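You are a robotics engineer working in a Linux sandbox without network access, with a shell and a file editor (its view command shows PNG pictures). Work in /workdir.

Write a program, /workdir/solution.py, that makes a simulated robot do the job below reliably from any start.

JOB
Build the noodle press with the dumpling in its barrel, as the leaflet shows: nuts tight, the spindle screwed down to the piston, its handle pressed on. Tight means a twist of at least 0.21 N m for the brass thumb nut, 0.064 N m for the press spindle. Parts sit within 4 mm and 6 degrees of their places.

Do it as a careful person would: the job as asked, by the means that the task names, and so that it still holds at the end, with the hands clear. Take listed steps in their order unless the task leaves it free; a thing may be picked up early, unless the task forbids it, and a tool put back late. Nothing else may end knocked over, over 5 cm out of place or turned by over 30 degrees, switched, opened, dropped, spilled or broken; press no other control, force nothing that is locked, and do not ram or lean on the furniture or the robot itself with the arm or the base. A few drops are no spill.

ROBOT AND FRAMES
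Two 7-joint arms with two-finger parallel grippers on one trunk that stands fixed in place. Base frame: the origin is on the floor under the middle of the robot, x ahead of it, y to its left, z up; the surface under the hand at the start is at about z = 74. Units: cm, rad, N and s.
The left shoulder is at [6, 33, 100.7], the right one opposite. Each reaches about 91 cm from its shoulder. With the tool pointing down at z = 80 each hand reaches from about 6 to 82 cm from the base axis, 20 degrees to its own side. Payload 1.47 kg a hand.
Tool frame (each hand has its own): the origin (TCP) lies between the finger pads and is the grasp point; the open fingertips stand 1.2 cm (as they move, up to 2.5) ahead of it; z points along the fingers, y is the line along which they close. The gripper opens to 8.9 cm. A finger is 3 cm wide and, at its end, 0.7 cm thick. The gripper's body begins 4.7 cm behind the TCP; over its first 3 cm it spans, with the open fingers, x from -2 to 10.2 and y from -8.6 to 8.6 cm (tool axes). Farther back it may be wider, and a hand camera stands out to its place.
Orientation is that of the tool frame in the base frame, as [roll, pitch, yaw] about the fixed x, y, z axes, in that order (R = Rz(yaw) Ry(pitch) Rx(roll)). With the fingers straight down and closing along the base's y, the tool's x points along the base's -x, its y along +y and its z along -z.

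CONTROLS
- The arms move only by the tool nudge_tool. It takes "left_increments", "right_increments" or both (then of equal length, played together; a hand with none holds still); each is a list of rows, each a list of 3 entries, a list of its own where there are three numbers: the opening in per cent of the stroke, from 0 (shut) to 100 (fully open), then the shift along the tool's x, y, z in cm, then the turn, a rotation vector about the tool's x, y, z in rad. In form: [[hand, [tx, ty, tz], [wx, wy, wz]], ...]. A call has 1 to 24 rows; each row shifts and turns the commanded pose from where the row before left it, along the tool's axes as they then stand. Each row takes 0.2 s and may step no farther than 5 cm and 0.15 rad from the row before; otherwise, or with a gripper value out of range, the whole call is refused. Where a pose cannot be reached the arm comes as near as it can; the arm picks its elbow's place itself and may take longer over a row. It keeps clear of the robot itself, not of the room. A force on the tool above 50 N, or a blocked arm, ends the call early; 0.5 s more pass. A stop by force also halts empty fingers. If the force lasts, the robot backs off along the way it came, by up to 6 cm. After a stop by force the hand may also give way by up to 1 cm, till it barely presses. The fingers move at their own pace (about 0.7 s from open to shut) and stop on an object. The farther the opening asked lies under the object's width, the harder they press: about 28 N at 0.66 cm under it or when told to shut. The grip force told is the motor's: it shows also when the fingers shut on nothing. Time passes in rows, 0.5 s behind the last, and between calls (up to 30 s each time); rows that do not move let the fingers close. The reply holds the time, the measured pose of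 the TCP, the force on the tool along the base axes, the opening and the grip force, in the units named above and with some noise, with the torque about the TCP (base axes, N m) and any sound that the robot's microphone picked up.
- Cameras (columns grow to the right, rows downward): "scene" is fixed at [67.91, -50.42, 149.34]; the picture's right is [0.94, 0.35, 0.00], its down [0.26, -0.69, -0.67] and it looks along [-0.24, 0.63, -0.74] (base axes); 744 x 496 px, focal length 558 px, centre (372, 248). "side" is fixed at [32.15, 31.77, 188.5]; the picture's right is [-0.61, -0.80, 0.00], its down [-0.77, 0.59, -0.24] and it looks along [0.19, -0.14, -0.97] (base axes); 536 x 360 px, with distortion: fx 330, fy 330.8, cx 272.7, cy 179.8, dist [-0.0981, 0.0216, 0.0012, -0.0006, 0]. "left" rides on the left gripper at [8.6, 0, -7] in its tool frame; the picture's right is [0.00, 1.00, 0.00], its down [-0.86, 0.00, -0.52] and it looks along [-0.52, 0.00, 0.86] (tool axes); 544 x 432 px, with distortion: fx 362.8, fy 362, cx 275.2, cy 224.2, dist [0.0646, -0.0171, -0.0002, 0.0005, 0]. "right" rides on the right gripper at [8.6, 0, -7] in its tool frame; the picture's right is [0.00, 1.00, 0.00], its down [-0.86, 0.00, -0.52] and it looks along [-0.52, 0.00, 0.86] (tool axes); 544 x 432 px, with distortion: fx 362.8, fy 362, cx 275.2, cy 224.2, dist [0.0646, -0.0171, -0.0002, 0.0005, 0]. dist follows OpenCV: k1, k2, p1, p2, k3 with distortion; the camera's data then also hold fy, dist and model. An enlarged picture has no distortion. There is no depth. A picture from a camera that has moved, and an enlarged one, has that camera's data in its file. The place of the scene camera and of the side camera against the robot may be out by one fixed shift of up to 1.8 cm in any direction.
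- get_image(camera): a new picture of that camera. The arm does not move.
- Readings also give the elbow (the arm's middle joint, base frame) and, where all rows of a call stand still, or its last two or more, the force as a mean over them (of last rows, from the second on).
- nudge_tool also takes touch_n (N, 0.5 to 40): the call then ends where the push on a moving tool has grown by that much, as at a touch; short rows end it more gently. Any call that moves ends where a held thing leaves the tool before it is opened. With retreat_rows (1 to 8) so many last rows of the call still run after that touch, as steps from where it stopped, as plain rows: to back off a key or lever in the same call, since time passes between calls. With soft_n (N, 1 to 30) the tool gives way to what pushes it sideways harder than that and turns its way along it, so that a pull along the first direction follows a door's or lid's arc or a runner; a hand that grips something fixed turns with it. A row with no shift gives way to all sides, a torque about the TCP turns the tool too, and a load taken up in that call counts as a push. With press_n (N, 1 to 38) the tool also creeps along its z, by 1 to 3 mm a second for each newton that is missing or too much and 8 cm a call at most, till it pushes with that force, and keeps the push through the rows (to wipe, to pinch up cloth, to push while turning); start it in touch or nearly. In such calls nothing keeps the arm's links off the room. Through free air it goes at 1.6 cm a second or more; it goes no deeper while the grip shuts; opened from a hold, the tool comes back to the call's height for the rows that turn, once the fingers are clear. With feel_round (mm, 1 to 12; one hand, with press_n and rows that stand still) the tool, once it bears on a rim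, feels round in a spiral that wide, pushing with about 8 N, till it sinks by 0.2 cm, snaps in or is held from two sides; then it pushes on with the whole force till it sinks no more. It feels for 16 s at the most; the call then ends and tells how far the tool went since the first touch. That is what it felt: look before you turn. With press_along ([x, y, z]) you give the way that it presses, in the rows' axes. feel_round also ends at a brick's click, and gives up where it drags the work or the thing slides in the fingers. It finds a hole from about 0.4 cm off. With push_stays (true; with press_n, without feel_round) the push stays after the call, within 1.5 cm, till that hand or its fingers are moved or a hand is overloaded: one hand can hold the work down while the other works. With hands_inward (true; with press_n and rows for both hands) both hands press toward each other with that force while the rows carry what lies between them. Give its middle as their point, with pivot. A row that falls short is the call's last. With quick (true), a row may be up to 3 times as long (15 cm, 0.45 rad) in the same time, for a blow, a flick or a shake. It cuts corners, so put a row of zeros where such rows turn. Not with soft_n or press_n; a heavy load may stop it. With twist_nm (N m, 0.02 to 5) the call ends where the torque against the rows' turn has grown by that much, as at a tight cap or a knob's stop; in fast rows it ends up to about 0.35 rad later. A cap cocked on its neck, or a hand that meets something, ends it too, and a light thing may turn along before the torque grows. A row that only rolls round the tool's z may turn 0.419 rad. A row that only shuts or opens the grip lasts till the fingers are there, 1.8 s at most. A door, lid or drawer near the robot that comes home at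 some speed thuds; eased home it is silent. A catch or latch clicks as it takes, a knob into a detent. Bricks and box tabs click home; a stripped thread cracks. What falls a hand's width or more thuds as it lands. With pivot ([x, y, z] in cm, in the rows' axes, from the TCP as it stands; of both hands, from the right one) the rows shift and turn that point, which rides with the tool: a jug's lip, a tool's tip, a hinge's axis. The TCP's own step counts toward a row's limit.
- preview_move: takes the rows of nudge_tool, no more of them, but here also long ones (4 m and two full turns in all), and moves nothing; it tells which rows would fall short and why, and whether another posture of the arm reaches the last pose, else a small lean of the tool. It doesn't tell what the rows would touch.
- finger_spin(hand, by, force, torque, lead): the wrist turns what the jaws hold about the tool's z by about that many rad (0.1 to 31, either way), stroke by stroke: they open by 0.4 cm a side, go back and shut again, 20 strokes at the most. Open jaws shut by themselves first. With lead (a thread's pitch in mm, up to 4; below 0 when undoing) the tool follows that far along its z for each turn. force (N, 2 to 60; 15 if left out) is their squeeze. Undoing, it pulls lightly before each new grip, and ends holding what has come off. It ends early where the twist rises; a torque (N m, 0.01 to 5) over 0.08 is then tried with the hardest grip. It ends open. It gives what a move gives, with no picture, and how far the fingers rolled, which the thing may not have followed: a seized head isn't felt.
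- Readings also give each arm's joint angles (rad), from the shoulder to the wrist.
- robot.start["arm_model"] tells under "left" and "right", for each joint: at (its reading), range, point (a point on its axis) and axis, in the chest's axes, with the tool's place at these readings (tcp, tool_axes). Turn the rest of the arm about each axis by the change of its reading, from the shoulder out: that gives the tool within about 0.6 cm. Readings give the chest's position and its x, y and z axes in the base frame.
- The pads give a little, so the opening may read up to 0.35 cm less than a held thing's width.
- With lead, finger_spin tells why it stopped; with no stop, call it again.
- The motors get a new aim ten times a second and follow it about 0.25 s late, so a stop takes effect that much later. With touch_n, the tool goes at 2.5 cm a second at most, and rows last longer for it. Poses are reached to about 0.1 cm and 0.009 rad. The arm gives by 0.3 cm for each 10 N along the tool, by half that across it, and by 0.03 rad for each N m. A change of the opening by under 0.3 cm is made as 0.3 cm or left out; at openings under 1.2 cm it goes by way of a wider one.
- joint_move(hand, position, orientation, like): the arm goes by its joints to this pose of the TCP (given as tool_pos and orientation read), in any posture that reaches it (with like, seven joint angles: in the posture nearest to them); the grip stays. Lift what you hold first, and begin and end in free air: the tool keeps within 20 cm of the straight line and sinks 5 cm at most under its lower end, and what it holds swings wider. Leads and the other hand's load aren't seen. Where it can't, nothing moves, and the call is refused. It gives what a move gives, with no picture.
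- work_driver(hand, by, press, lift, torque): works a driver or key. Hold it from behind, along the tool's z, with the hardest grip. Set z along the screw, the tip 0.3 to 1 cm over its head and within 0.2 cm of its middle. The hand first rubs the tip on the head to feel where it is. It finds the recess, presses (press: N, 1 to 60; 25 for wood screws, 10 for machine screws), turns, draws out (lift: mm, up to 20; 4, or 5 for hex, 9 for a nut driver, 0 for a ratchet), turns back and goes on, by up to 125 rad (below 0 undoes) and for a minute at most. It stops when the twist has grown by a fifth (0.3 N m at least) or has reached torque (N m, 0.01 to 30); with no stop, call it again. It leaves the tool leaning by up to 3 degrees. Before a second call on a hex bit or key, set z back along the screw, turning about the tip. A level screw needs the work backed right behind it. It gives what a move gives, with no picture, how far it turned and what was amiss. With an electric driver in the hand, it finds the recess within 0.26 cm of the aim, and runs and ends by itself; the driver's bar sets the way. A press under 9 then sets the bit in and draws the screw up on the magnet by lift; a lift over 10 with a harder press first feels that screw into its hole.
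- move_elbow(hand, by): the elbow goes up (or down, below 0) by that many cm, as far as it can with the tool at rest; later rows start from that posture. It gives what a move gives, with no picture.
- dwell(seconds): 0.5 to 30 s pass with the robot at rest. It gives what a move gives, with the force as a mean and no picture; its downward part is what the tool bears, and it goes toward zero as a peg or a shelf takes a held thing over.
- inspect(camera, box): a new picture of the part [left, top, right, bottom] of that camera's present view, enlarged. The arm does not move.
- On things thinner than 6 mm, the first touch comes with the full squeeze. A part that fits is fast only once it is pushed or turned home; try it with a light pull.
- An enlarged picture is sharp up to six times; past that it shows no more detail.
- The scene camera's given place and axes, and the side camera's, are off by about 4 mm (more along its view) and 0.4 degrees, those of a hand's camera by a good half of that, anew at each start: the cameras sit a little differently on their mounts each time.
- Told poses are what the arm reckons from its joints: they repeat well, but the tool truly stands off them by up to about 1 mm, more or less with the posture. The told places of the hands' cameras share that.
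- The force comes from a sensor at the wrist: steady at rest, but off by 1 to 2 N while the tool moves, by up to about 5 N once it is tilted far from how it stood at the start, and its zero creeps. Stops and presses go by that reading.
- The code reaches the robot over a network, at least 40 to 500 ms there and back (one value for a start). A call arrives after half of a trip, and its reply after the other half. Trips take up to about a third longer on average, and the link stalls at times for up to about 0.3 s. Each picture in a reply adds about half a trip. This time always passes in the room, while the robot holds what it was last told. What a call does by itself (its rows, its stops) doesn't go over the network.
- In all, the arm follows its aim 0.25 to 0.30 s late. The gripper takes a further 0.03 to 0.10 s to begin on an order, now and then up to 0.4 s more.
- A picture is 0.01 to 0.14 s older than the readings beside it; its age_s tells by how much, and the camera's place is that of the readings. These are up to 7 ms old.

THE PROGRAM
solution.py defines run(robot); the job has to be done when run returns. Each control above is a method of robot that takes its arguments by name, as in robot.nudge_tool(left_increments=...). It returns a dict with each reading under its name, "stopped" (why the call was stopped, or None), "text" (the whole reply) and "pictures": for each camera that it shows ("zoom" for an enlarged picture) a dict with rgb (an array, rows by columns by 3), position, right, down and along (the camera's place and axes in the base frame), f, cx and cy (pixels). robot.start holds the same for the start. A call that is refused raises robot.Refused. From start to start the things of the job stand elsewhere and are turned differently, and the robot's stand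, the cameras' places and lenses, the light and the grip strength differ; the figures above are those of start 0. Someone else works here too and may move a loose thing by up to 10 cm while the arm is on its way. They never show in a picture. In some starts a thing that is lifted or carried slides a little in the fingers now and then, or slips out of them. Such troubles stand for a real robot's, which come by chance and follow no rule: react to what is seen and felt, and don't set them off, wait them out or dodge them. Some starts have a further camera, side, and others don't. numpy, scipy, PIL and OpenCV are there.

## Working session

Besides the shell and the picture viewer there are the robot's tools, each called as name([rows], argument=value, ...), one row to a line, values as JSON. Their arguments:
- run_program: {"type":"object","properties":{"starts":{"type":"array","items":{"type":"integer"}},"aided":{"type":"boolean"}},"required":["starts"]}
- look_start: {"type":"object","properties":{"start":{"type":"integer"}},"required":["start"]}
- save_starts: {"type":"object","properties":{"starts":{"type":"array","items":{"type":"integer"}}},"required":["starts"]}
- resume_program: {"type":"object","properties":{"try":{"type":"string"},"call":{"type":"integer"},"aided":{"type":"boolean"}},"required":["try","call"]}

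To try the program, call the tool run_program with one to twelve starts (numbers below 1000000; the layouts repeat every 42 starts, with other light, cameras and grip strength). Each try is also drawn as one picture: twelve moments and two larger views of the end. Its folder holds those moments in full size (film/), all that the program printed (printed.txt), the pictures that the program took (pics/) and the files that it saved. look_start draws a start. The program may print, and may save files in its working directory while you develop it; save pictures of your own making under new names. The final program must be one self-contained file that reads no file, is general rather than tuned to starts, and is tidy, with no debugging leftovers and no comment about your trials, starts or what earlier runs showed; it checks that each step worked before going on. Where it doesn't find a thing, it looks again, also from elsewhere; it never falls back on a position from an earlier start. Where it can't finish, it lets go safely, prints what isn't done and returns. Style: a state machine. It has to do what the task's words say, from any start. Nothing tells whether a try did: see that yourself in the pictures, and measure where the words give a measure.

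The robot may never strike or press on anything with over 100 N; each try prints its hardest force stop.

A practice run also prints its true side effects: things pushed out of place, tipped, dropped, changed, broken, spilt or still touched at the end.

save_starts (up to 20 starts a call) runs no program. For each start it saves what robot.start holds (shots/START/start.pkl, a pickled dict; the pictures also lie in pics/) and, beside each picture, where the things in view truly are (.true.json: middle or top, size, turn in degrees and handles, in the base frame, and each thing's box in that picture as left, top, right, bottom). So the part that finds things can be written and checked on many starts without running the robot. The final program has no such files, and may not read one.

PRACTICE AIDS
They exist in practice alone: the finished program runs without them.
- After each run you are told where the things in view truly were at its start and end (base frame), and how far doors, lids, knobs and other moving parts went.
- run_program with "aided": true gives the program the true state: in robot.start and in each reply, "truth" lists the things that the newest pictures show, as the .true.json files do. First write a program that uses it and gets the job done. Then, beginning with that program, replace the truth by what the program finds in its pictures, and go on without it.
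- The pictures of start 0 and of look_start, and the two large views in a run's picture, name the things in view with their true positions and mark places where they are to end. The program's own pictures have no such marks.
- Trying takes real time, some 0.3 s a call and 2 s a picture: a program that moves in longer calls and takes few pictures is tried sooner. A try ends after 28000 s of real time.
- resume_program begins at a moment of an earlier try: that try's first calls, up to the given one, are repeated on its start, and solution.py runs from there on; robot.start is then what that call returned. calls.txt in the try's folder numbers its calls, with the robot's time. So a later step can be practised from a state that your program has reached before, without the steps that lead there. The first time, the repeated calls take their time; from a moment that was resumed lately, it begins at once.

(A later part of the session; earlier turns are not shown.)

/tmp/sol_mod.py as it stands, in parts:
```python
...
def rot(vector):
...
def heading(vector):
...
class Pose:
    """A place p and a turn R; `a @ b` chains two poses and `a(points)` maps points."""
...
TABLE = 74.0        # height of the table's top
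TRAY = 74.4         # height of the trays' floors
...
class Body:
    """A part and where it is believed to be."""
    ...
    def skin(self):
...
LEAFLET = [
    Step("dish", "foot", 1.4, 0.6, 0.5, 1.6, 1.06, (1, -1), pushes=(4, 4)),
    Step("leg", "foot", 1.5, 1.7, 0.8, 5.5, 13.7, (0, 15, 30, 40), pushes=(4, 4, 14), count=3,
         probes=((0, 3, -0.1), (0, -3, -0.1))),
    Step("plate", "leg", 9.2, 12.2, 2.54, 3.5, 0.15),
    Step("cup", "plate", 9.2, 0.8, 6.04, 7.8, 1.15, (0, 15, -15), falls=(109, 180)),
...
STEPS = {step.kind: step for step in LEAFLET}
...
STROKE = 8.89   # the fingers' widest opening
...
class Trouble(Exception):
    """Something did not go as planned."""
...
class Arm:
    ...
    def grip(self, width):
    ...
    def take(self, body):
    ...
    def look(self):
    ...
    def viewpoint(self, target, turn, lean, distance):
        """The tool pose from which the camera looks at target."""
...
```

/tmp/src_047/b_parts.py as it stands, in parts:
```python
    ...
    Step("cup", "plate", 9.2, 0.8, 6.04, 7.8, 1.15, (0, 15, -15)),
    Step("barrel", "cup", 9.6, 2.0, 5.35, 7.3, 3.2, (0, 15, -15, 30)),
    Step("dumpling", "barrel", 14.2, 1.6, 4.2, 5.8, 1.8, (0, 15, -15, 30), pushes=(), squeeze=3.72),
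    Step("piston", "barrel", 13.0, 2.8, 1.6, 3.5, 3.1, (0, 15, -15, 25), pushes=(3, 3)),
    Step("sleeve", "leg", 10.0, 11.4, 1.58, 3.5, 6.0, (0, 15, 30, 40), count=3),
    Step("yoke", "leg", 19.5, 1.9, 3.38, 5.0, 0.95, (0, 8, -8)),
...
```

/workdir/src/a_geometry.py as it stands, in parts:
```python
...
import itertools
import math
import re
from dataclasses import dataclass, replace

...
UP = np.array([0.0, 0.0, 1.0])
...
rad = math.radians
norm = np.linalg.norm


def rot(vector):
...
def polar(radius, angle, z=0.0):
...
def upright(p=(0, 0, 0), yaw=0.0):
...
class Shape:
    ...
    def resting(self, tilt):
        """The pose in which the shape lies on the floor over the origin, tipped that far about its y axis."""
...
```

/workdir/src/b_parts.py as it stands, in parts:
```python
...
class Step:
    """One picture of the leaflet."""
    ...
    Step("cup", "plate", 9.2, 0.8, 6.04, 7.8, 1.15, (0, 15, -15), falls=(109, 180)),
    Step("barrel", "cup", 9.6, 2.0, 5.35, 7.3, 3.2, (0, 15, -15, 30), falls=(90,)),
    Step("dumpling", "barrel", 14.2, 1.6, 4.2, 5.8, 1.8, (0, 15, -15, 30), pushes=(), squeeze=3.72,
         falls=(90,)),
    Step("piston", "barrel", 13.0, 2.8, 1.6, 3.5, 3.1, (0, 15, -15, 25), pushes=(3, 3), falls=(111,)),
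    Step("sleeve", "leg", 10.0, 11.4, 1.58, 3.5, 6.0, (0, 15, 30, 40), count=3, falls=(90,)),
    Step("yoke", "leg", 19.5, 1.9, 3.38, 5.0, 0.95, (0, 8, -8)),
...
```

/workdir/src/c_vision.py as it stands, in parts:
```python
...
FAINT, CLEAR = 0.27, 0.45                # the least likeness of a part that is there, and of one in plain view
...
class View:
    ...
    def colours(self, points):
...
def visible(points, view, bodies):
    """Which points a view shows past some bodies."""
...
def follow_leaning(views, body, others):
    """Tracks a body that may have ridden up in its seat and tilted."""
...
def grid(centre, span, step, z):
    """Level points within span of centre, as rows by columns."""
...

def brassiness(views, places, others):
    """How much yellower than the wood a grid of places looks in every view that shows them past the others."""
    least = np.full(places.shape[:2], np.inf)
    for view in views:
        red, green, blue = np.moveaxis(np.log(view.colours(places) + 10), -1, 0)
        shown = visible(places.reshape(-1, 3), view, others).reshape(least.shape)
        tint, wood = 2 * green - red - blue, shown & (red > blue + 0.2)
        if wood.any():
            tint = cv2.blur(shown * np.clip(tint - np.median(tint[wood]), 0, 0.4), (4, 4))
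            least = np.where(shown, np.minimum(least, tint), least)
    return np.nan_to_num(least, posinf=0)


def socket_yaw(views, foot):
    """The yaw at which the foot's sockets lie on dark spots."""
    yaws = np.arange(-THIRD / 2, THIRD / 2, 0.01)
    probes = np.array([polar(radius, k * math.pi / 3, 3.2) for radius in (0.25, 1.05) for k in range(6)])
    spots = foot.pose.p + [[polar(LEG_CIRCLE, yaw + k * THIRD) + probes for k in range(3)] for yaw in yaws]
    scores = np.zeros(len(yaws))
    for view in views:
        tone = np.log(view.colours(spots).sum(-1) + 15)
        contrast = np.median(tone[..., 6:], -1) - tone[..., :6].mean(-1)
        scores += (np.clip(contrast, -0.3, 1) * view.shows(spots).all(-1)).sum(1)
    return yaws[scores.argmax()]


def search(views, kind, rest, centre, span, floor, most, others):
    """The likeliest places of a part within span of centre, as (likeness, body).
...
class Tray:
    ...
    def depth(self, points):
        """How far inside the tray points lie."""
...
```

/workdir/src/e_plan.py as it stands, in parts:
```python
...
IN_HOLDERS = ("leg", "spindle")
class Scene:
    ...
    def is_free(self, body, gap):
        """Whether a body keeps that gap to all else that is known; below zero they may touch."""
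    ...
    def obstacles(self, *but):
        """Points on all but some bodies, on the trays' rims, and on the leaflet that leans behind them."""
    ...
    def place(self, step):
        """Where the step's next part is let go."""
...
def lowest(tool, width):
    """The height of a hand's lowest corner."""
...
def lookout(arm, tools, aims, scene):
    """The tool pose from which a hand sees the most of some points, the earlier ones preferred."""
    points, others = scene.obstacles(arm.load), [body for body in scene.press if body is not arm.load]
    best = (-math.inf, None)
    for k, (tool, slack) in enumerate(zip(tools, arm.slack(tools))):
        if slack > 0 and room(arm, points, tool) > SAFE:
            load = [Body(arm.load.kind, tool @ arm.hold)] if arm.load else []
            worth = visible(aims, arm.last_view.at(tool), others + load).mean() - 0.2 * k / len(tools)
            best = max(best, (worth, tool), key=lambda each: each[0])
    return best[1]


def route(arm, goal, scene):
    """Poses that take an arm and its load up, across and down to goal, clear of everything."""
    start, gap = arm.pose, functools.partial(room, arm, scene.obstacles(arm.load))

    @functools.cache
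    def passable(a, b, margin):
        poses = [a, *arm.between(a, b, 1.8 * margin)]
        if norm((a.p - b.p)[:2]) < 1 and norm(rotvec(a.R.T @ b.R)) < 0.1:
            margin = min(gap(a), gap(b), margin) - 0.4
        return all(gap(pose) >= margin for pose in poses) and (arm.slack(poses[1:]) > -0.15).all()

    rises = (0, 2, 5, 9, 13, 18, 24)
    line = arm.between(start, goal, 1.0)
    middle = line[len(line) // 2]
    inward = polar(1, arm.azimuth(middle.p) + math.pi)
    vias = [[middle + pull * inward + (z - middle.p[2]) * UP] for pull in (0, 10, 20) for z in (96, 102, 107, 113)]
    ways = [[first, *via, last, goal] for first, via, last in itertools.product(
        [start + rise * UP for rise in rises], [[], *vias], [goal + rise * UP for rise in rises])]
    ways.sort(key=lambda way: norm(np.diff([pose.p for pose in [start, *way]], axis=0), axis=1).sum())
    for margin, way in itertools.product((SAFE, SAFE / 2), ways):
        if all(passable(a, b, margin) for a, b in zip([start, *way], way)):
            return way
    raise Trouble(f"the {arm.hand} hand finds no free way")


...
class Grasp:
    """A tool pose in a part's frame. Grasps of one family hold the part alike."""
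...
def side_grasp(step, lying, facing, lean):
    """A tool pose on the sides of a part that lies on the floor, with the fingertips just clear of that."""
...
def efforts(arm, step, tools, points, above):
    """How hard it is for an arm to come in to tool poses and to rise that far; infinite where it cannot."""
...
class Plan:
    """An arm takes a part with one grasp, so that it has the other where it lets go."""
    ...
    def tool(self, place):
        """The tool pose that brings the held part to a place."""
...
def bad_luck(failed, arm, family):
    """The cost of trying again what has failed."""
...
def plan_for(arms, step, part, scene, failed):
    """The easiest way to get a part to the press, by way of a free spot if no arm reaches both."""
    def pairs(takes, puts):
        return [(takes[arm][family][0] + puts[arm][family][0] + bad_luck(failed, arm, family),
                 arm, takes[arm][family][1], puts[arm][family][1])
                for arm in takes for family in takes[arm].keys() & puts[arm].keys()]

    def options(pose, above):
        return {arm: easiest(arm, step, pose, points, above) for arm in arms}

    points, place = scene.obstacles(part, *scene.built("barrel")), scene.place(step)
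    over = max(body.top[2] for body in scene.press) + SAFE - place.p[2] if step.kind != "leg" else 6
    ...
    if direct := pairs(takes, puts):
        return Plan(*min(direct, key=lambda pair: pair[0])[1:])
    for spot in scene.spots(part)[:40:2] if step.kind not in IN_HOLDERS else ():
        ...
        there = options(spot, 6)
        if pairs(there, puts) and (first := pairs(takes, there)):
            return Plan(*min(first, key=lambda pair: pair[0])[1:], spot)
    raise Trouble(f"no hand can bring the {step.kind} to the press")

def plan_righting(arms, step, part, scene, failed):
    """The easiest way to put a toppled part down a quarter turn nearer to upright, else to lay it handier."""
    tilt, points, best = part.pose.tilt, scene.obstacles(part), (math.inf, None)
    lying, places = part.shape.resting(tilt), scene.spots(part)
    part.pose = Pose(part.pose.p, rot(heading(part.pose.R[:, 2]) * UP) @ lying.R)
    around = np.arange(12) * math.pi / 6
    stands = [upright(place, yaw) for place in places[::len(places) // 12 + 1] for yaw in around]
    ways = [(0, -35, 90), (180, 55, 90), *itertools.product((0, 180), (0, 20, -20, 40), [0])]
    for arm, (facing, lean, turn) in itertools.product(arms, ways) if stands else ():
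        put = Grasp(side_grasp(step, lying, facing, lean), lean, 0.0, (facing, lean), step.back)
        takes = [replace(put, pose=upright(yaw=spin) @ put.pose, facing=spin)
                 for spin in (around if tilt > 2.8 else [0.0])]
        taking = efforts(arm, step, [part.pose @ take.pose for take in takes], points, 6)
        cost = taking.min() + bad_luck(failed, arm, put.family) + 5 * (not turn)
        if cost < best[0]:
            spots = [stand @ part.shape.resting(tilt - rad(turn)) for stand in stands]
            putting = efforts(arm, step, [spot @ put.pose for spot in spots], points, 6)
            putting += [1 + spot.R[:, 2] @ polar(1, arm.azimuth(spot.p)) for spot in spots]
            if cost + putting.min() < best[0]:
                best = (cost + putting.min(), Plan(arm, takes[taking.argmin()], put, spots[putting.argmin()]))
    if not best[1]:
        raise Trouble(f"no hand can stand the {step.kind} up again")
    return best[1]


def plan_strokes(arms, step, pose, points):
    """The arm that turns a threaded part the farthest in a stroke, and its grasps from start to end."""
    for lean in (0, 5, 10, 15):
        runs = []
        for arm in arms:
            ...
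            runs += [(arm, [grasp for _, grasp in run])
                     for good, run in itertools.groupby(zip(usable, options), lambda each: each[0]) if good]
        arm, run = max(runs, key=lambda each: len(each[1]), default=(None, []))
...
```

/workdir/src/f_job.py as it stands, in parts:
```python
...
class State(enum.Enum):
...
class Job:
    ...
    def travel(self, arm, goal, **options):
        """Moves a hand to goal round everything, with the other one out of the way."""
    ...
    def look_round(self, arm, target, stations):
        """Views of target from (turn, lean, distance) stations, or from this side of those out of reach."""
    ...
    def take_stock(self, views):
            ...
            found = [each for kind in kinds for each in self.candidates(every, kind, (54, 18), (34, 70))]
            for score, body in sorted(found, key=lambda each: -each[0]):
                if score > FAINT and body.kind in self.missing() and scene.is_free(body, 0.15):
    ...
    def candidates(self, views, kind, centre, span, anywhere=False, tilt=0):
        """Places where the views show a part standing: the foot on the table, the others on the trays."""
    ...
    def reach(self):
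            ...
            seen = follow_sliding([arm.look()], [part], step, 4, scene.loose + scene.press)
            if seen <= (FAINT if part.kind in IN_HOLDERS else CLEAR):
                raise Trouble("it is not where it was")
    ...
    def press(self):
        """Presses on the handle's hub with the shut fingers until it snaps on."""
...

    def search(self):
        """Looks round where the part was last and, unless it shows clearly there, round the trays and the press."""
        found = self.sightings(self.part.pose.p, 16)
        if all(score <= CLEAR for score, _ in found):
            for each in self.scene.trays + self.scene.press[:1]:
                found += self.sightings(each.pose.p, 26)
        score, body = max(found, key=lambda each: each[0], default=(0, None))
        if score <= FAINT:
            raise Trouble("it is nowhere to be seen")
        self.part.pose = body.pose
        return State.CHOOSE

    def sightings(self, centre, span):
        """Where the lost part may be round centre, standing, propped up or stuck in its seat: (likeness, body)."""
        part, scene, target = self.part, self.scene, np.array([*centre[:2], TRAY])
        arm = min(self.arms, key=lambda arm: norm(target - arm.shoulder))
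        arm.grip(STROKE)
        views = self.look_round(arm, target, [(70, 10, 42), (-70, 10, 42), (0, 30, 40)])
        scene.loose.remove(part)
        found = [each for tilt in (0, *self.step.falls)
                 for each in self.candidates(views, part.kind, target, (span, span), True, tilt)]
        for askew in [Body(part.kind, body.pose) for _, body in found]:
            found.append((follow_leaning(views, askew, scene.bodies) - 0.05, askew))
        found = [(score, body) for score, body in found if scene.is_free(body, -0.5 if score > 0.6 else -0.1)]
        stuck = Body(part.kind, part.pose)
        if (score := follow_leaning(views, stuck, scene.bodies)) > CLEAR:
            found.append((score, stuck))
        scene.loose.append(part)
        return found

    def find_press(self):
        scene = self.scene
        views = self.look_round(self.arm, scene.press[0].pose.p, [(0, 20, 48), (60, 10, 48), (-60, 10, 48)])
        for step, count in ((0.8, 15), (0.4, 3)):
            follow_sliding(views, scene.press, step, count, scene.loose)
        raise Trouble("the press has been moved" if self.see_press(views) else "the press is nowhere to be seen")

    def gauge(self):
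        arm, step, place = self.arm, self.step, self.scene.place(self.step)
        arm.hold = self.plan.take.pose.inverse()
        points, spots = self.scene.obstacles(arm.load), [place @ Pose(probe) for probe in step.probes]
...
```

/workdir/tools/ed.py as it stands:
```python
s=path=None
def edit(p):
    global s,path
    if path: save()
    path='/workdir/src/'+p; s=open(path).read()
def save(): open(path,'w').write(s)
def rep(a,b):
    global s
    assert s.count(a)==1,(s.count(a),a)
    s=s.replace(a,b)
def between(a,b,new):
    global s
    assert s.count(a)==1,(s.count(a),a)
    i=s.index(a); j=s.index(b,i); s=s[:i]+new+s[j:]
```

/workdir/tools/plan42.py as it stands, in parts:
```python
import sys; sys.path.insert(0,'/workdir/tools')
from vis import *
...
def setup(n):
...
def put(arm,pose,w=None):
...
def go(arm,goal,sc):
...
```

```bash
cd /workdir; cp -r src /tmp/src_before_search; cat > /tmp/e1.py <<'EOF'
from ed import *
edit('f_job.py')
between('''    def search(self):
        """Looks round where the part was last and''','''    def find_press(self):''','''    def search(self):
        """Looks closely at one hint after another, until the lost part shows clearly."""
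        best = (FAINT, None)
        for spot in self.hints():
            best = max([best, *self.sightings(self.look_closely(spot), spot, 3)], key=first)
            if best[0] > CLEAR:
                break
        if not best[1]:
            raise Trouble("it is nowhere to be seen")
        self.part.pose = best[1].pose
        return State.CHOOSE

    def searcher(self, spot):
        """The arm that is nearest to a spot, with its fingers out of the picture."""
        arm = min(self.arms, key=lambda arm: norm(spot - arm.shoulder))
        arm.grip(STROKE)
        return arm

    def hints(self):
        """Spots where the lost part may be: round where it was last, then round the trays and the press."""
        part, scene, tried = self.part, self.scene, []
        for pose, span in [(part.pose, 16), *((each.pose, 26) for each in scene.trays + scene.press[:1])]:
            centre = np.array([*pose.p[:2], TRAY])
            views = self.look_round(self.searcher(centre), centre, [(70, 10, 42), (-70, 10, 42), (0, 30, 40)])
            found = sorted(self.sightings(views, centre, span), key=first, reverse=True)
            spots = [body.middle for score, body in found if score > FAINT]
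            if part.kind == "nut":
                spots[:0] = brassy_spots(views, centre, span, [body for body in scene.bodies if body is not part])
            fresh = (spot for spot in spots if all(norm(spot - other) > 2.5 for other in tried))
            for spot in itertools.islice(fresh, 3):
                tried.append(spot)
                yield spot

    def look_closely(self, spot):
        """Views of a spot from two sides, from as near as the part's size and the things round it allow."""
        arm, shape, views = self.searcher(spot), self.part.shape, []
        near, aims = 15 + max(2 * shape.radius, shape.height), spot + [polar(1, angle, 0.5) for angle in range(6)]
        for side in (1, -1):
            stations = itertools.product((0, 6, 14), (0, 15, 30, -15), (50, 20, 90, 130))
            tools = [arm.viewpoint(spot, side * turn, lean, near + more) for more, lean, turn in stations]
            if tool := lookout(arm, tools, aims, self.scene):
                self.travel(arm, tool)
                views.append(arm.look())
        return views

    def sightings(self, views, centre, span):
        """Where the lost part may be round centre, standing, lying, propped up or stuck: (likeness, body)."""
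        part, scene = self.part, self.scene
        scene.loose.remove(part)
        found = [each for tilt in (0, *self.step.falls)
                 for each in self.candidates(views, part.kind, centre, (span, span), True, tilt)]
        for askew in [Body(part.kind, body.pose) for _, body in found]:
            found.append((follow_leaning(views, askew, scene.bodies) - 0.05, askew))
        found = [(score, body) for score, body in found if scene.is_free(body, -0.5 if score > 0.6 else -0.1)]
        stuck = Body(part.kind, part.pose)
        if (score := follow_leaning(views, stuck, scene.bodies)) > CLEAR:
            found.append((score, stuck))
        scene.loose.append(part)
        return found

''')
rep('''            if seen <= (FAINT if part.kind in IN_HOLDERS else CLEAR):''','''            if seen <= (FAINT if part.kind in IN_HOLDERS or part.is_toppled else CLEAR):''')
rep('''sorted(found, key=lambda each: -each[0]):''','''sorted(found, key=first, reverse=True):''')
edit('c_vision.py')
between('''def brassiness(views, places, others):''','''def socket_yaw(''','''def brassy_spots(views, centre, span, others):
    """The spot near centre, if any, that looks yellower than the wood in every view that shows it past the others."""
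    places = grid(centre, (span, span), 0.4, TRAY + 0.8)
    least = np.full(places.shape[:2], np.inf)
    for view in views:
        red, green, blue = np.moveaxis(np.log(view.colours(places) + 10), -1, 0)
        shown = visible(places.reshape(-1, 3), view, others).reshape(least.shape)
        tint, wood = 2 * green - red - blue, shown & (red > blue + 0.2)
        if wood.any():
            tint = cv2.blur(shown * np.clip(tint - np.median(tint[wood]), 0, 0.4), (4, 4))
            least = np.where(shown, np.minimum(least, tint), least)
    least = np.nan_to_num(least, posinf=0)
    return list(places[least >= max(least.max(), 0.13)][:1])


''')
edit('a_geometry.py')
rep('''norm = np.linalg.norm
''','''norm = np.linalg.norm
first = operator.itemgetter(0)
''')
rep('''import math
''','''import math
import operator
''')
edit('e_plan.py')
rep('''key=lambda each: each[0])
    return best[1]''','''key=first)
    return best[1]''')
rep('''min(direct, key=lambda pair: pair[0])''','''min(direct, key=first)''')
rep('''        if pairs(there, puts) and (first := pairs(takes, there)):
            return Plan(*min(first, key=lambda pair: pair[0])[1:], spot)''','''        if pairs(there, puts) and (relays := pairs(takes, there)):
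            return Plan(*min(relays, key=first)[1:], spot)''')
rep('''    ways = [[first, *via, last, goal] for first, via, last in itertools.product(''','''    ways = [[up, *via, over, goal] for up, via, over in itertools.product(''')
rep('''itertools.groupby(zip(usable, options), lambda each: each[0])''','''itertools.groupby(zip(usable, options), first)''')
save()
EOF
PYTHONPATH=tools python3 /tmp/e1.py; grep -n "first" src/*.py
cat > /tmp/right_test.py <<'EOF'
import sys; sys.path.insert(0,'/workdir/tools')
from plan42 import *
rng=np.random.default_rng(int(sys.argv[1]))
kinds=sys.argv[2].split(',')
for trial in range(int(sys.argv[3])):
  for kind in kinds:
    step=STEPS[kind]
    for tilt in step.falls:
        n=int(rng.integers(0,40))
        try: link,arms,sc=setup(n)
        except Exception as e: continue
        for a in arms: put(a,a.parking)
        # build up to that step
        for s in LEAFLET:
            if s is step: break
            for k in range(s.count):
                ps=[b for b in sc.loose if b.kind==s.kind]
                if not ps: continue
                p=ps[0]; p.pose=sc.place(s); sc.loose.remove(p); sc.press.append(p)
        part=[b for b in sc.loose if b.kind==kind][0]; home=part.pose.p.copy()
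        for _ in range(200):
            t=rng.uniform(0,1); p=home*(1-t)+t*sc.press[0].pose.p+np.r_[rng.normal(0,5,2),0]
            d=sc.depth(p); p[2]=TRAY if d>0 else TABLE
            part.pose=upright(p,rng.uniform(-3.14,3.14))@part.shape.resting(rad(tilt))
            if abs(d)>part.shape.radius+0.5 and sc.is_free(part,0.3): break
        out=[]; t0=time.time(); p0=part.pose.p.round(0); 
        try:
            for it in range(6):
                if not part.is_toppled: break
                pl=plan_righting(arms,step,part,sc,[]); a=pl.arm
                put(a,a.pose,step.opening); go(a,pl.take.near(part.pose)+3*UP,sc); put(a,part.pose@pl.take.pose,step.width); a.take(part)
                lo=lowest(a.pose,step.opening)-part.skin[:,2].min()
                put(a,a.pose+3.5*UP); go(a,pl.tool(pl.spot)+4.5*UP,sc); put(a,pl.tool(pl.spot)); lo2=lowest(a.pose,step.opening)-TRAY
                out.append(f"{a.hand[0]}{pl.take.family} ->{math.degrees(part.pose.tilt):.0f} low {lo:.2f} {lo2:.2f}")
                a.load=None; put(a,pl.put.near(part.pose),step.opening); go(a,a.parking,sc)
            pl=plan_for(arms,step,part,sc,[])
            res='ok'
        except Trouble as e: res='FAIL '+str(e)
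        print(n,kind,tilt,p0,f"{time.time()-t0:.0f}s",' | '.join(out),res,flush=True)
EOF
python3 /tmp/right_test.py 1 nut,dumpling,piston,cup,barrel,sleeve 2
```

```text
src/a_geometry.py:26:first = operator.itemgetter(0)
src/c_vision.py:16:    """The hand as boxes in the tool frame, [lowest corner, highest corner]; fingers first."""
src/e_plan.py:63:        """The points of the guides that the step's next part meets first."""
src/e_plan.py:69:        """Free places on the trays where a part can be put down, nearest to the press first."""
src/e_plan.py:111:            best = max(best, (worth, tool), key=first)
src/e_plan.py:233:        return Plan(*min(direct, key=first)[1:])
src/e_plan.py:238:            return Plan(*min(relays, key=first)[1:], spot)
src/e_plan.py:277:                     for good, run in itertools.groupby(zip(usable, options), first) if good]
src/f_job.py:134:            for score, body in sorted(found, key=first, reverse=True):
src/f_job.py:491:            best = max([best, *self.sightings(self.look_closely(spot), spot, 3)], key=first)
src/f_job.py:511:            found = sorted(self.sightings(views, centre, span), key=first, reverse=True)
18 nut 90 [50. 12. 75.] 0s  FAIL the left hand finds no free way
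20 nut 180 [38.  5. 76.] 1s r(180, 55) ->90 low 0.28 -0.33 | l(180, 55) ->0 low 0.28 -0.63 ok
18 dumpling 90 [55.  1. 76.] 1s r(0, -35) ->0 low 0.74 1.05 ok
31 piston 111 [ 59. -14.  77.] 0s  FAIL no hand can stand the piston up again
14 cup 109 [52. 36. 78.] 0s l(0, -35) ->19 low 2.06 1.33 ok
24 cup 180 [55. 40. 77.] 3s l(180, 55) ->90 low 0.47 2.07 | l(180, -20) ->90 low 2.83 2.83 | l(180, -20) ->90 low 2.83 2.83 | l(180, -20) ->90 low 2.83 2.83 | l(180, -20) ->90 low 2.83 2.83 | l(180, -20) ->90 low 2.83 2.83 FAIL no hand can bring the cup to the press
18 barrel 90 [ 61. -21.  77.] 5s r(0, 20) ->90 low 1.18 1.18 | r(180, -20) ->90 low 1.18 1.18 | r(180, -20) ->90 low 1.18 1.18 | r(180, -20) ->90 low 1.18 1.18 | r(180, -20) ->90 low 1.18 1.18 | r(180, -20) ->90 low 1.18 1.18 FAIL no hand can bring the barrel to the press
6 sleeve 90 [60. -2. 75.] 2s r(180, 0) ->90 low 0.26 0.26 | r(180, -20) ->90 low 0.26 0.26 | l(180, 55) ->0 low 0.24 5.98 ok
11 nut 90 [42. -7. 76.] 1s r(180, 55) ->0 low 0.28 -0.63 ok
17 nut 180 [44. -4. 76.] 5s l(180, 55) ->90 low 0.28 -0.33 | l(180, -20) ->90 low 0.44 0.44 | l(180, -20) ->90 low 0.44 0.44 | l(180, -20) ->90 low 0.44 0.44 | l(180, -20) ->90 low 0.44 0.44 | l(180, -20) ->90 low 0.44 0.44 FAIL no hand can bring the nut to the press
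35 dumpling 90 [40.  6. 76.] 1s r(180, -20) ->90 low 1.02 1.02 | l(180, 55) ->0 low 0.51 1.28 ok
30 piston 111 [41. -4. 77.] 3s r(180, 55) ->21 low 0.24 2.85 FAIL no hand can bring the piston to the press
38 cup 109 [55. 44. 78.] 3s l(180, -20) ->109 low 2.39 2.39 | l(180, -20) ->109 low 2.39 2.39 | l(180, -20) ->109 low 2.39 2.39 | l(180, -20) ->109 low 2.39 2.39 | l(180, -20) ->109 low 2.39 2.39 | l(180, -20) ->109 low 2.39 2.39 FAIL no hand can bring the cup to the press
11 cup 180 [50. 33. 77.] 1s l(180, 55) ->90 low 0.47 2.07 FAIL the left hand finds no free way
36 barrel 90 [50. -3. 77.] 1s l(0, -35) ->0 low 0.95 2.86 ok
23 sleeve 90 [54.  2. 75.] 0s  FAIL no hand can stand the sleeve up again
```

```bash
cd /workdir; grep -l "handle: it is not in the fingers" runs/*/printed.txt; grep -h "not in the fingers" runs/04*/printed.txt runs/03*/printed.txt | sort | uniq -c; for f in $(grep -l "not in the fingers" runs/04*/printed.txt); do echo $f $(grep -v "^  (" $f | head -8 | cut -c1-60| tr '\n' '|'); done
```

```text
      1 cup: it is not in the fingers
      3 dish: it is not in the fingers
      7 dumpling: it is not in the fingers
      1 leg: it is not in the fingers
      3 nut: it is not in the fingers
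      1 piston: it is not in the fingers
      1 plate: it is not in the fingers
runs/041_start29/printed.txt long seat leg (call 87)|nut: it is not in the fingers|nut: the left hand fell short: stopped in row 5 (left hand):|The noodle press is built.|clock 1370.7 calls 677 left to do 0|
runs/041_start30/printed.txt long seat leg (call 88)| long seat cup (call 162)| long seat barrel (call 188)| long seat piston (call 233)|nut: it is not in the fingers| long seat handle (call 666)|The noodle press is built.|clock 1373.7 calls 672 left to do 0|
runs/041_start38/printed.txt leg: it does not go in| jump leg [ 0.31 0.4 -0. ] in ALIGN (call 126)|cup: it is not in the fingers| jump cup [ 0.06 0.02 -0.92] in SEARCH (call 176)|dumpling: the left hand fell short: stopped in row 1 (left h|yoke: the left hand fell short: stopped in row 4 (left hand)|The noodle press is built.|clock 1357.3 calls 678 left to do 0|
runs/045_start21/printed.txt dish: it is not in the fingers|dish: it is not where it was|dish: no hand can bring the dish to the press| jump dish [-0.17 -0.07 1.15] in SEARCH (call 121)|dish: no hand can bring the dish to the press|dish: no hand can bring the dish to the press|dish: no hand can bring the dish to the press| jump dish [ 0.09 -0.01 0.68] in SEARCH (call 184)|
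runs/045_start33/printed.txt dish: it is not in the fingers| jump dish [ 0.16 -1.57 0. ] in REACH (call 49)|dish: it is not where it was| jump dish [0.15 0.67 0.31] in SEARCH (call 59)|dish: it is not where it was| jump dish [0.22 0.26 0.51] in SEARCH (call 69)|cycles 78 clock 1269.7|clock 1269.7 calls 579 left to do 17|
runs/047_start84/printed.txt dumpling: the left hand fell short: stopped in row 16 (left |dumpling: it is not in the fingers|dumpling: it is not in its place| jump dumpling [-0.05 -0. 1.05] in SEARCH (call 205)|nut: it is not where it was|nut: the left hand fell short: stopped in row 8 (left hand):| jump nut [ 0.58 -0.18 0. ] in REACH (call 428)|nut: it is not where it was|
runs/047_start86/printed.txt plate: it is not in the fingers| jump plate [ 0.51 -0.2 0.13] in SEARCH (call 129)| jump plate [-0.01 -0.7 -0.04] in SEARCH (call 129)| jump plate [-0.63 -0.03 -0.03] in SEARCH (call 129)| jump plate [ 0.23 0.34 -0.7 ] in SEARCH (call 129)|nut: it is not in the fingers| long seat handle (call 657)|The noodle press is built.|
runs/047_start92/printed.txt dumpling: the left hand fell short: stopped in row 1 (left h| jump dumpling [-0.1 0.01 -0.53] in SEARCH (call 195)|dumpling: it is not in the fingers| long seat spindle (call 603)|The noodle press is built.|clock 1477.5 calls 667 left to do 0|
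```

```bash
cd /workdir; cat > /tmp/e2.py <<'EOF'
from ed import *
edit('e_plan.py')
between('''def plan_righting(''','''def plan_strokes(''','''def plan_righting(arms, step, part, scene, failed):
    """The easiest way to put a toppled part down so that it falls upright, else to lay it handier.

    One that is upside down is first laid on its side.
    """
    tilt, points, best = part.pose.tilt, scene.obstacles(part), (math.inf, None)
    lying, places, around = part.shape.resting(tilt), scene.spots(part), np.arange(12) * math.pi / 6
    part.pose = Pose(part.pose.p, rot(heading(part.pose.R[:, 2]) * UP) @ lying.R)
    stands = [upright(place, yaw) for place in places[::len(places) // 16 + 1] for yaw in around]
    tip, spins = (90, around) if tilt > 2.8 else (70, [0.0])
    ways = [(facing, lean, turn) for turn, facing, lean in itertools.product((tip, 0), (0, 180), range(-35, 56, 10))
            if -35 <= lean + (-turn if facing else turn) <= 55]
    for arm, (facing, lean, turn) in itertools.product(arms, ways) if stands else ():
        put = Grasp(side_grasp(step, lying, facing, lean), lean, 0.0, (facing, lean), step.back)
        takes = [replace(put, pose=upright(yaw=spin) @ put.pose, facing=spin) for spin in spins]
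        taking = efforts(arm, step, [part.pose @ take.pose for take in takes], points, 6)
        cost = taking.min() + abs(lean) / 60 + bad_luck(failed, arm, put.family) + 5 * (not turn)
        if cost < best[0]:
            spots = [stand @ part.shape.resting(tilt - rad(turn)) for stand in stands]
            holds = [put.pose] if turn else [put.pose, side_grasp(step, lying, 0, 55 - tip)]
            putting = sum(efforts(arm, step, [spot @ hold for spot in spots], points, 6) for hold in holds)
            if cost + putting.min() < best[0]:
                best = (cost + putting.min(), Plan(arm, takes[taking.argmin()], put, spots[putting.argmin()]))
    if not best[1]:
        raise Trouble(f"no hand can stand the {step.kind} up again")
    return best[1]


''')
edit('b_parts.py')
rep('''(0, 15, -15, 30), falls=(90,)),
    Step("dumpling"''','''(0, 15, -15, 30)),
    Step("dumpling"''')
rep('''count=3, falls=(90,)),''','''count=3),''')
save()
EOF
PYTHONPATH=tools python3 /tmp/e2.py
sed -i 's/            pl=plan_for(arms,step,part,sc,\[\])/            part.pose=upright([*part.pose.p[:2],TRAY],part.pose.yaw); pl=plan_for(arms,step,part,sc,[])/' /tmp/right_test.py
(python3 /tmp/right_test.py 1 nut,dumpling,piston,cup 6 > /tmp/r1.txt &) ; python3 /tmp/right_test.py 2 nut,dumpling,piston,cup 6 > /tmp/r2.txt; sleep 20; cat /tmp/r1.txt /tmp/r2.txt | sort -k2,3 | cut -c1-200
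```

```text
0 cup 109 [60. 46. 78.] 1s l(0, -15) ->39 low 2.51 1.94 ok
10 cup 109 [48. 42. 78.] 1s l(0, -35) ->39 low 2.06 2.27 ok
12 cup 109 [51. 38. 78.] 1s l(180, 35) ->39 low 2.06 2.27 ok
14 cup 109 [52. 36. 78.] 1s l(180, 35) ->39 low 2.06 2.27 ok
19 cup 109 [45. 45. 78.] 1s l(0, -15) ->39 low 2.51 1.94 ok
21 cup 109 [50. 32. 78.] 1s l(0, -35) ->39 low 2.06 2.27 ok
31 cup 109 [52. 32. 78.] 2s r(180, 35) ->39 low 2.06 2.27 ok
33 cup 109 [49. 31. 78.] 1s l(0, -25) ->39 low 2.28 2.08 ok
36 cup 109 [37. 25. 78.] 2s l(0, 5) ->109 low 2.77 2.77 | l(0, -35) ->39 low 2.06 2.27 ok
38 cup 109 [58. 47. 78.] 1s l(0, -15) ->39 low 2.51 1.94 ok
5 cup 109 [51. 45. 78.] 3s l(180, -15) ->109 low 2.51 2.51 | l(0, -35) ->39 low 2.06 2.27 ok
6 cup 109 [52. 29. 78.] 1s l(0, -25) ->39 low 2.28 2.08 ok
15 cup 180 [53. 39. 77.] 1s l(0, -35) ->90 low 0.58 1.37 | l(0, -35) ->20 low 2.50 1.70 ok
16 cup 180 [62. 40. 77.] 1s l(0, -35) ->90 low 0.58 1.37 | l(180, 35) ->20 low 2.50 1.70 ok
19 cup 180 [47. 42. 77.] 1s l(0, -35) ->90 low 0.58 1.37 | l(0, -35) ->20 low 2.50 1.70 ok
24 cup 180 [55. 40. 77.] 1s l(0, -35) ->90 low 0.58 1.37 FAIL the left hand finds no free way
24 cup 180 [59. 38. 77.] 1s l(0, -35) ->90 low 0.58 1.37 FAIL the left hand finds no free way
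24 cup 180 [60. 40. 77.] 1s l(0, -35) ->90 low 0.58 1.37 FAIL the left hand finds no free way
28 cup 180 [50. 33. 77.] 1s l(0, -35) ->90 low 0.58 1.37 | l(0, -35) ->20 low 2.50 1.70 ok
30 cup 180 [41. 47. 77.] 1s l(0, -35) ->90 low 0.58 1.37 FAIL the left hand finds no free way
31 cup 180 [54. 29. 77.] 3s l(0, -35) ->90 low 0.58 1.37 | l(0, 25) ->90 low 2.71 2.71 | l(0, -35) ->20 low 2.50 1.70 ok
34 cup 180 [61. 33. 77.] 1s l(0, -35) ->90 low 0.58 1.37 FAIL the left hand finds no free way
6 cup 180 [53. 31. 77.] 1s l(0, -35) ->90 low 0.58 1.37 FAIL the left hand finds no free way
8 cup 180 [57. 36. 77.] 1s l(0, -35) ->90 low 0.58 1.37 | l(0, -35) ->20 low 2.50 1.70 ok
15 dumpling 90 [ 52. -11.  76.] 2s l(0, 15) ->90 low 1.13 1.13 | l(0, -35) ->20 low 0.74 1.57 ok
15 dumpling 90 [57. -6. 76.] 1s l(180, 35) ->20 low 0.74 1.57 ok
18 dumpling 90 [55.  1. 76.] 1s r(180, 35) ->20 low 0.74 1.57 ok
19 dumpling 90 [41.  8. 76.] 2s l(0, 25) ->90 low 0.92 0.92 | l(0, -15) ->20 low 1.13 1.34 ok
20 dumpling 90 [48. -7. 76.] 2s r(0, -5) ->90 low 1.38 1.38 | r(0, -35) ->20 low 0.74 1.57 ok
25 dumpling 90 [ 62. -32.  76.] 1s r(180, 35) ->20 low 0.74 1.57 ok
3 dumpling 90 [ 46. -17.  76.] 1s r(0, -15) ->20 low 1.13 1.34 ok
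33 dumpling 90 [ 26. -21.  76.] 1s r(0, -35) ->20 low 0.74 1.57 ok
38 dumpling 90 [54.  5. 76.] 2s r(180, 35) ->20 low 0.74 1.57 ok
4 dumpling 90 [47.  6. 76.] 2s r(0, -5) ->90 low 1.38 1.38 | l(0, -15) ->20 low 1.13 1.34 ok
9 dumpling 90 [36.  0. 76.] 1s l(0, -15) ->20 low 1.13 1.34 ok
9 dumpling 90 [40.  5. 76.] 1s l(0, -25) ->20 low 0.92 1.43 ok
10 nut 180 [43.  9. 76.] 1s l(0, -35) ->90 low 0.31 -0.98 FAIL the left hand finds no free way
12 nut 180 [40. -1. 76.] 1s l(0, -35) ->90 low 0.31 -0.98 FAIL the left hand finds no free way
15 nut 180 [39.  4. 75.] 1s l(0, -35) ->90 low 0.31 -0.98 FAIL the left hand finds no free way
17 nut 180 [ 44. -11.  76.] 2s l(0, -35) ->90 low 0.31 -0.98 | l(0, -25) ->20 low 0.33 -0.32 ok
17 nut 180 [47.  2. 75.] 2s l(0, -35) ->90 low 0.31 -0.98 FAIL the left hand finds no free way
18 nut 180 [43. 11. 75.] 1s l(0, -35) ->90 low 0.31 -0.98 FAIL the left hand finds no free way
18 nut 180 [50. 14. 75.] 3s l(180, 55) ->90 low 0.28 -0.33 | l(180, -15) ->90 low 0.56 0.56 | l(180, 35) ->20 low 0.31 -0.33 ok
20 nut 180 [38.  5. 76.] 1s l(0, -35) ->90 low 0.31 -0.98 FAIL the left hand finds no free way
24 nut 180 [54.  5. 76.] 3s l(180, 55) ->90 low 0.28 -0.33 | l(180, -5) ->90 low 0.80 0.80 | l(180, 35) ->20 low 0.31 -0.33 ok
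27 nut 180 [45.  6. 75.] 2s l(0, -35) ->90 low 0.31 -0.98 | l(180, 35) ->20 low 0.31 -0.33 ok
4 nut 180 [40. 11. 76.] 1s l(0, -35) ->90 low 0.31 -0.98 FAIL the left hand finds no free way
6 nut 180 [43. -6. 76.] 1s l(0, -35) ->90 low 0.31 -0.98 FAIL the left hand finds no free way
0 nut 90 [57.  7. 76.] 3s r(0, -15) ->20 low 0.56 -0.44 ok
18 nut 90 [50. 12. 75.] 3s l(180, -5) ->90 low 0.80 0.80 | l(180, 35) ->20 low 0.31 -0.33 ok
18 nut 90 [55. 11. 75.] 0s  FAIL no hand can stand the nut up again
2 nut 90 [46. -1. 76.] 0s  FAIL no hand can stand the nut up again
20 nut 90 [37.  2. 76.] 1s r(180, 35) ->20 low 0.31 -0.33 ok
20 nut 90 [43.  3. 76.] 2s r(180, 35) ->20 low 0.31 -0.33 ok
25 nut 90 [53.  3. 75.] 5s r(180, -5) ->90 low 0.80 0.80 | r(0, -25) ->20 low 0.33 -0.32 ok
28 nut 90 [29.  8. 75.] 2s l(0, -15) ->20 low 0.56 -0.44 ok
28 nut 90 [34.  1. 76.] 1s l(0, -35) ->20 low 0.31 -0.33 ok
3 nut 90 [59.  8. 76.] 3s l(180, 5) ->90 low 0.80 0.80 | l(180, 35) ->20 low 0.31 -0.33 ok
33 nut 90 [35. -9. 76.] 1s l(0, -35) ->20 low 0.31 -0.33 ok
33 nut 90 [56.  1. 75.] 0s  FAIL no hand can stand the nut up again
1 piston 111 [ 50. -13.  77.] 4s r(0, -25) ->41 low 0.26 2.55 FAIL no hand can bring the piston to the press
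10 piston 111 [43. -5. 77.] 3s l(0, -15) ->41 low 0.26 2.38 FAIL no hand can bring the piston to the press
14 piston 111 [66.  7. 77.] 0s  FAIL no hand can stand the piston up again
16 piston 111 [53. -6. 77.] 0s  FAIL no hand can stand the piston up again
18 piston 111 [56. -5. 77.] 3s r(180, 35) ->41 low 0.25 2.80 FAIL no hand can bring the piston to the press
25 piston 111 [61. -5. 77.] 0s  FAIL no hand can stand the piston up again
26 piston 111 [45. -1. 77.] 2s l(0, -15) ->41 low 0.26 2.38 FAIL no hand can bring the piston to the press
29 piston 111 [ 51. -17.  77.] 4s l(0, 55) ->111 low 0.24 0.24 | l(0, -15) ->41 low 0.26 2.38 FAIL no hand can bring the piston to the press
31 piston 111 [ 59. -14.  77.] 0s  FAIL no hand can stand the piston up again
33 piston 111 [39. -4. 77.] 3s l(0, -25) ->41 low 0.26 2.55 FAIL no hand can bring the piston to the press
34 piston 111 [62. -6. 77.] 0s  FAIL no hand can stand the piston up again
38 piston 111 [54. -3. 77.] 3s l(0, -15) ->41 low 0.26 2.38 FAIL no hand can bring the piston to the press
```

```bash
cd /workdir; sed -i 's/put(a,pl.put.near(part.pose),step.opening)/put(a,a.pose@Pose(-step.back*UP),step.opening)/; s/p=ps\[0\]; p.pose=sc.place(s);/p=ps[0]; p.pose=sc.place(s)+(-4.6*(s.kind=="dumpling"))*UP;/; s/out=\[\]; t0=time.time(); p0=part.pose.p.round(0); /out=[]; t0=time.time(); p0=round(float(norm((part.middle-sc.press[0].pose.p)[:2])),1)/' /tmp/right_test.py
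(python3 /tmp/right_test.py 1 nut,piston 12 > /tmp/r1.txt &) ; python3 /tmp/right_test.py 2 nut,piston 12 > /tmp/r2.txt; sleep 20; cat /tmp/r1.txt /tmp/r2.txt | sort -k2,2 -k3,3n -k4,4n | cut -c1-200 | sed 's/low [-0-9.]* [-0-9.]*//g'
```

```text
18 nut 90 11.3 0s  FAIL no hand can stand the nut up again
21 nut 90 12.0 0s  FAIL no hand can stand the nut up again
29 nut 90 12.5 1s r(180, 35) ->20  ok
20 nut 90 13.2 2s l(180, -35) ->90  | l(0, -25) ->20  ok
18 nut 90 13.3 3s l(180, -5) ->90  | l(180, 35) ->20  ok
33 nut 90 13.3 0s  FAIL no hand can stand the nut up again
35 nut 90 13.9 3s r(180, 5) ->90  | l(0, -35) ->20  ok
33 nut 90 14.4 1s l(0, -25) ->20  ok
38 nut 90 14.9 1s l(0, -35) ->20  ok
34 nut 90 15.5 2s r(0, 25) ->90  | r(180, 35) ->20  ok
16 nut 90 16.0 2s r(0, 5) ->90  | l(180, 35) ->20  ok
21 nut 90 16.0 1s r(180, 35) ->20  ok
12 nut 90 16.4 1s l(180, 35) ->20  ok
11 nut 90 17.9 1s r(0, -35) ->20  ok
21 nut 90 18.7 0s  FAIL no hand can stand the nut up again
6 nut 90 18.7 1s l(0, -35) ->20  ok
21 nut 90 18.8 0s  FAIL no hand can stand the nut up again
36 nut 90 19.0 0s  FAIL no hand can stand the nut up again
31 nut 90 19.2 1s l(0, -35) ->20  ok
38 nut 90 20.2 2s r(180, 35) ->20  ok
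26 nut 90 20.7 1s l(0, -15) ->20  ok
12 nut 90 22.7 1s l(0, -35) ->20  ok
39 nut 90 24.4 0s  FAIL no hand can stand the nut up again
39 nut 90 25.8 2s l(180, -25) ->90  | l(0, -25) ->20  ok
35 nut 180 12.0 1s  FAIL the left hand finds no free way
3 nut 180 12.1 2s l(0, -35) ->90  | l(180, 35) ->20  ok
23 nut 180 12.9 2s l(0, -35) ->90  | l(180, 35) ->20  ok
36 nut 180 15.9 2s l(0, -35) ->90  | l(0, -25) ->20  ok
12 nut 180 16.2 2s l(0, -35) ->90  | l(0, -25) ->20  ok
4 nut 180 16.2 3s l(180, 55) ->90  | l(180, -5) ->90  | l(180, 35) ->20  ok
19 nut 180 16.9 2s l(0, -35) ->90  | l(180, 35) ->20  ok
6 nut 180 17.3 3s l(180, 55) ->90  | r(180, 35) ->20  ok
10 nut 180 17.7 2s l(0, -35) ->90  | l(180, 35) ->20  ok
4 nut 180 19.0 2s l(0, -35) ->90  | l(180, 35) ->20  ok
20 nut 180 19.1 2s l(0, -35) ->90  | l(180, 35) ->20  ok
29 nut 180 19.4 3s l(180, 55) ->90  | l(180, -15) ->90  | l(180, 35) ->20  ok
6 nut 180 19.8 2s l(0, -35) ->90  | l(0, -35) ->20  ok
31 nut 180 19.9 2s l(0, -35) ->90  | l(0, -35) ->20  ok
4 nut 180 19.9 2s l(0, -35) ->90  | l(180, 35) ->20  ok
31 nut 180 20.2 2s l(0, -35) ->90  | l(0, -35) ->20  ok
13 nut 180 21.1 2s l(0, -35) ->90  | l(0, -15) ->20  ok
32 nut 180 21.6 2s l(0, -35) ->90  | l(0, -15) ->20  ok
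22 nut 180 21.8 2s l(0, -35) ->90  | l(180, 35) ->20  ok
10 nut 180 22.0 2s l(0, -35) ->90  | l(180, 35) ->20  ok
26 nut 180 23.1 2s l(0, -35) ->90  | l(0, -15) ->20  ok
23 nut 180 23.4 2s l(0, -35) ->90  | l(180, 35) ->20  ok
38 nut 180 23.9 2s l(0, -35) ->90  | l(180, 35) ->20  ok
24 nut 180 26.5 1s l(0, -35) ->90  | l(0, -35) ->20  ok
19 piston 111 12.8 0s  FAIL no hand can stand the piston up again
0 piston 111 14.0 1s l(0, -25) ->41  ok
8 piston 111 16.7 0s  FAIL no hand can stand the piston up again
17 piston 111 17.3 0s  FAIL no hand can stand the piston up again
8 piston 111 20.7 3s l(180, -25) ->111  | l(0, -25) ->41  ok
26 piston 111 20.9 0s  FAIL no hand can stand the piston up again
38 piston 111 21.0 1s r(180, 35) ->41  ok
37 piston 111 21.5 0s  FAIL no hand can stand the piston up again
30 piston 111 21.9 1s r(0, -35) ->41  ok
39 piston 111 22.9 1s r(180, 35) ->41  ok
19 piston 111 23.1 1s l(0, -25) ->41  ok
18 piston 111 23.2 2s r(0, 45) ->111  | r(0, -25) ->41  ok
24 piston 111 23.2 2s l(180, 15) ->111  | l(0, -15) ->41  ok
18 piston 111 25.2 0s  FAIL no hand can stand the piston up again
23 piston 111 25.5 1s r(0, -15) ->41  ok
20 piston 111 26.6 1s l(0, -15) ->41  ok
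4 piston 111 26.7 1s r(180, 35) ->41  ok
10 piston 111 28.9 1s r(0, -35) ->41  ok
26 piston 111 30.4 1s l(180, 35) ->41  ok
22 piston 111 32.3 1s l(180, 35) ->41  ok
5 piston 111 32.6 1s l(180, 35) ->41  ok
26 piston 111 32.9 1s r(0, -15) ->41  ok
7 piston 111 35.6 1s l(0, -15) ->41  ok
9 piston 111 36.5 1s l(0, -25) ->41  ok
```

```bash
cd /workdir; python3 tools/build.py resume=047_start84:418:SEARCH stop=CHOOSE:3 max=8; grep -n "nut" runs/047_start84/log.txt | grep -v "#" | head -40 | cut -c1-120
```

```text
resume /workdir/runs/047_start84 (418, 'SEARCH', 'nut')
1905 lines
33:    nut [47.14 -8.36 74.4 ] 0.0
34:    nut [47.13 -0.85 74.4 ] 0.0
38:    nut [47.13  6.66 74.4 ] 0.0
593:CHOOSE nut call 324 t 759 
594:REACH nut call 324 t 759 left lean 0 facing 0->0 
598:      track nut d[ 0.05 -0.28  0.  ] r[0. 0. 0.] -> [47.19  6.38 74.4 ] yaw 0.0 like 0.73
601:      track nut d[0.02 0.02 0.  ] r[0. 0. 0.] -> [47.2  6.4 74.4] yaw 0.0 like 0.74
602:GRASP nut call 329 t 769 
606:ALIGN nut call 332 t 776 
609:      track nut d[-0.11 -0.13 -0.01] r[-0.05  0.17  0.  ] -> [68.29 24.78 98.98] yaw -0.5 like 0.51
614:      track nut d[ 0.04  0.05 -0.01] r[ 0.01  0.14 -0.  ] -> [68.4  24.91 96.3 ] yaw -0.0 like 0.53
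615:SEAT nut call 336 t 784 
620:RELEASE nut call 339 t 791 
622:CHECK nut call 340 t 794 
627:      fit nut d[-0.05 -0.04 -0.21] r[ 0.02  0.59 -0.  ] -> [68.28 24.89 94.83] top [68.29 24.89 96.21] yaw 0.1 like 
628:SCREW nut call 343 t 797 
681:CHOOSE nut call 394 t 918 
682:REACH nut call 394 t 918 left lean 0 facing 0->0 
686:      track nut d[ 0.06 -0.24  0.  ] r[0. 0. 0.] -> [47.19 -1.09 74.4 ] yaw 0.0 like 0.72
689:      track nut d[0. 0. 0.] r[0. 0. 0.] -> [47.19 -1.09 74.4 ] yaw 0.0 like 0.00
691:RECOVER nut call 399 t 927 
692:SEARCH nut call 399 t 927 
701:      track nut d[-0.01  0.   -0.11] r[ 0.24 -0.05  0.  ] -> [50.74  3.25 74.29] yaw 0.0 like 0.86
702:      track nut d[0.   0.03 0.01] r[ 0.81 -0.21 -0.  ] -> [47.11 -8.34 74.41] yaw -0.0 like 0.88
703:      track nut d[0. 0. 0.] r[0. 0. 0.] -> [56.04 14.67 74.  ] yaw 0.0 like 0.00
704:      track nut d[0. 0. 0.] r[0. 0. 0.] -> [46.24 14.91 74.  ] yaw 0.0 like 0.00
705:      track nut d[0. 0. 0.] r[0. 0. 0.] -> [35.84 11.56 74.  ] yaw 0.0 like 0.00
706:      track nut d[0. 0. 0.] r[0. 0. 0.] -> [50.59 14.48 74.  ] yaw 0.0 like 0.00
707:      track nut d[0. 0. 0.] r[0. 0. 0.] -> [38.01  7.01 74.  ] yaw 0.0 like 0.00
708:      track nut d[0. 0. 0.] r[0. 0. 0.] -> [47.19 -1.09 74.4 ] yaw 0.0 like 0.00
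709:CHOOSE nut call 407 t 950 
710:REACH nut call 407 t 950 left lean 0 facing 330->0 
715:      track nut d[ 0.02 -0.25  0.  ] r[0. 0. 0.] -> [50.78  3.   74.4 ] yaw 0.0 like 0.71
718:      track nut d[ 0.03 -0.03  0.  ] r[0. 0. 0.] -> [50.8   2.97 74.4 ] yaw 0.0 like 0.74
719:GRASP nut call 413 t 968 
723:ALIGN nut call 416 t 975 
726:RECOVER nut call 417 t 978 
728:SEARCH nut call 418 t 980 
736:      track nut d[-0.01 -0.    0.13] r[0.08 0.29 0.  ] -> [52.51 14.22 74.13] yaw 0.0 like 0.54
737:      track nut d[0. 0. 0.] r[0. 0. 0.] -> [65.36 14.73 74.  ] yaw 0.0 like 0.00
```

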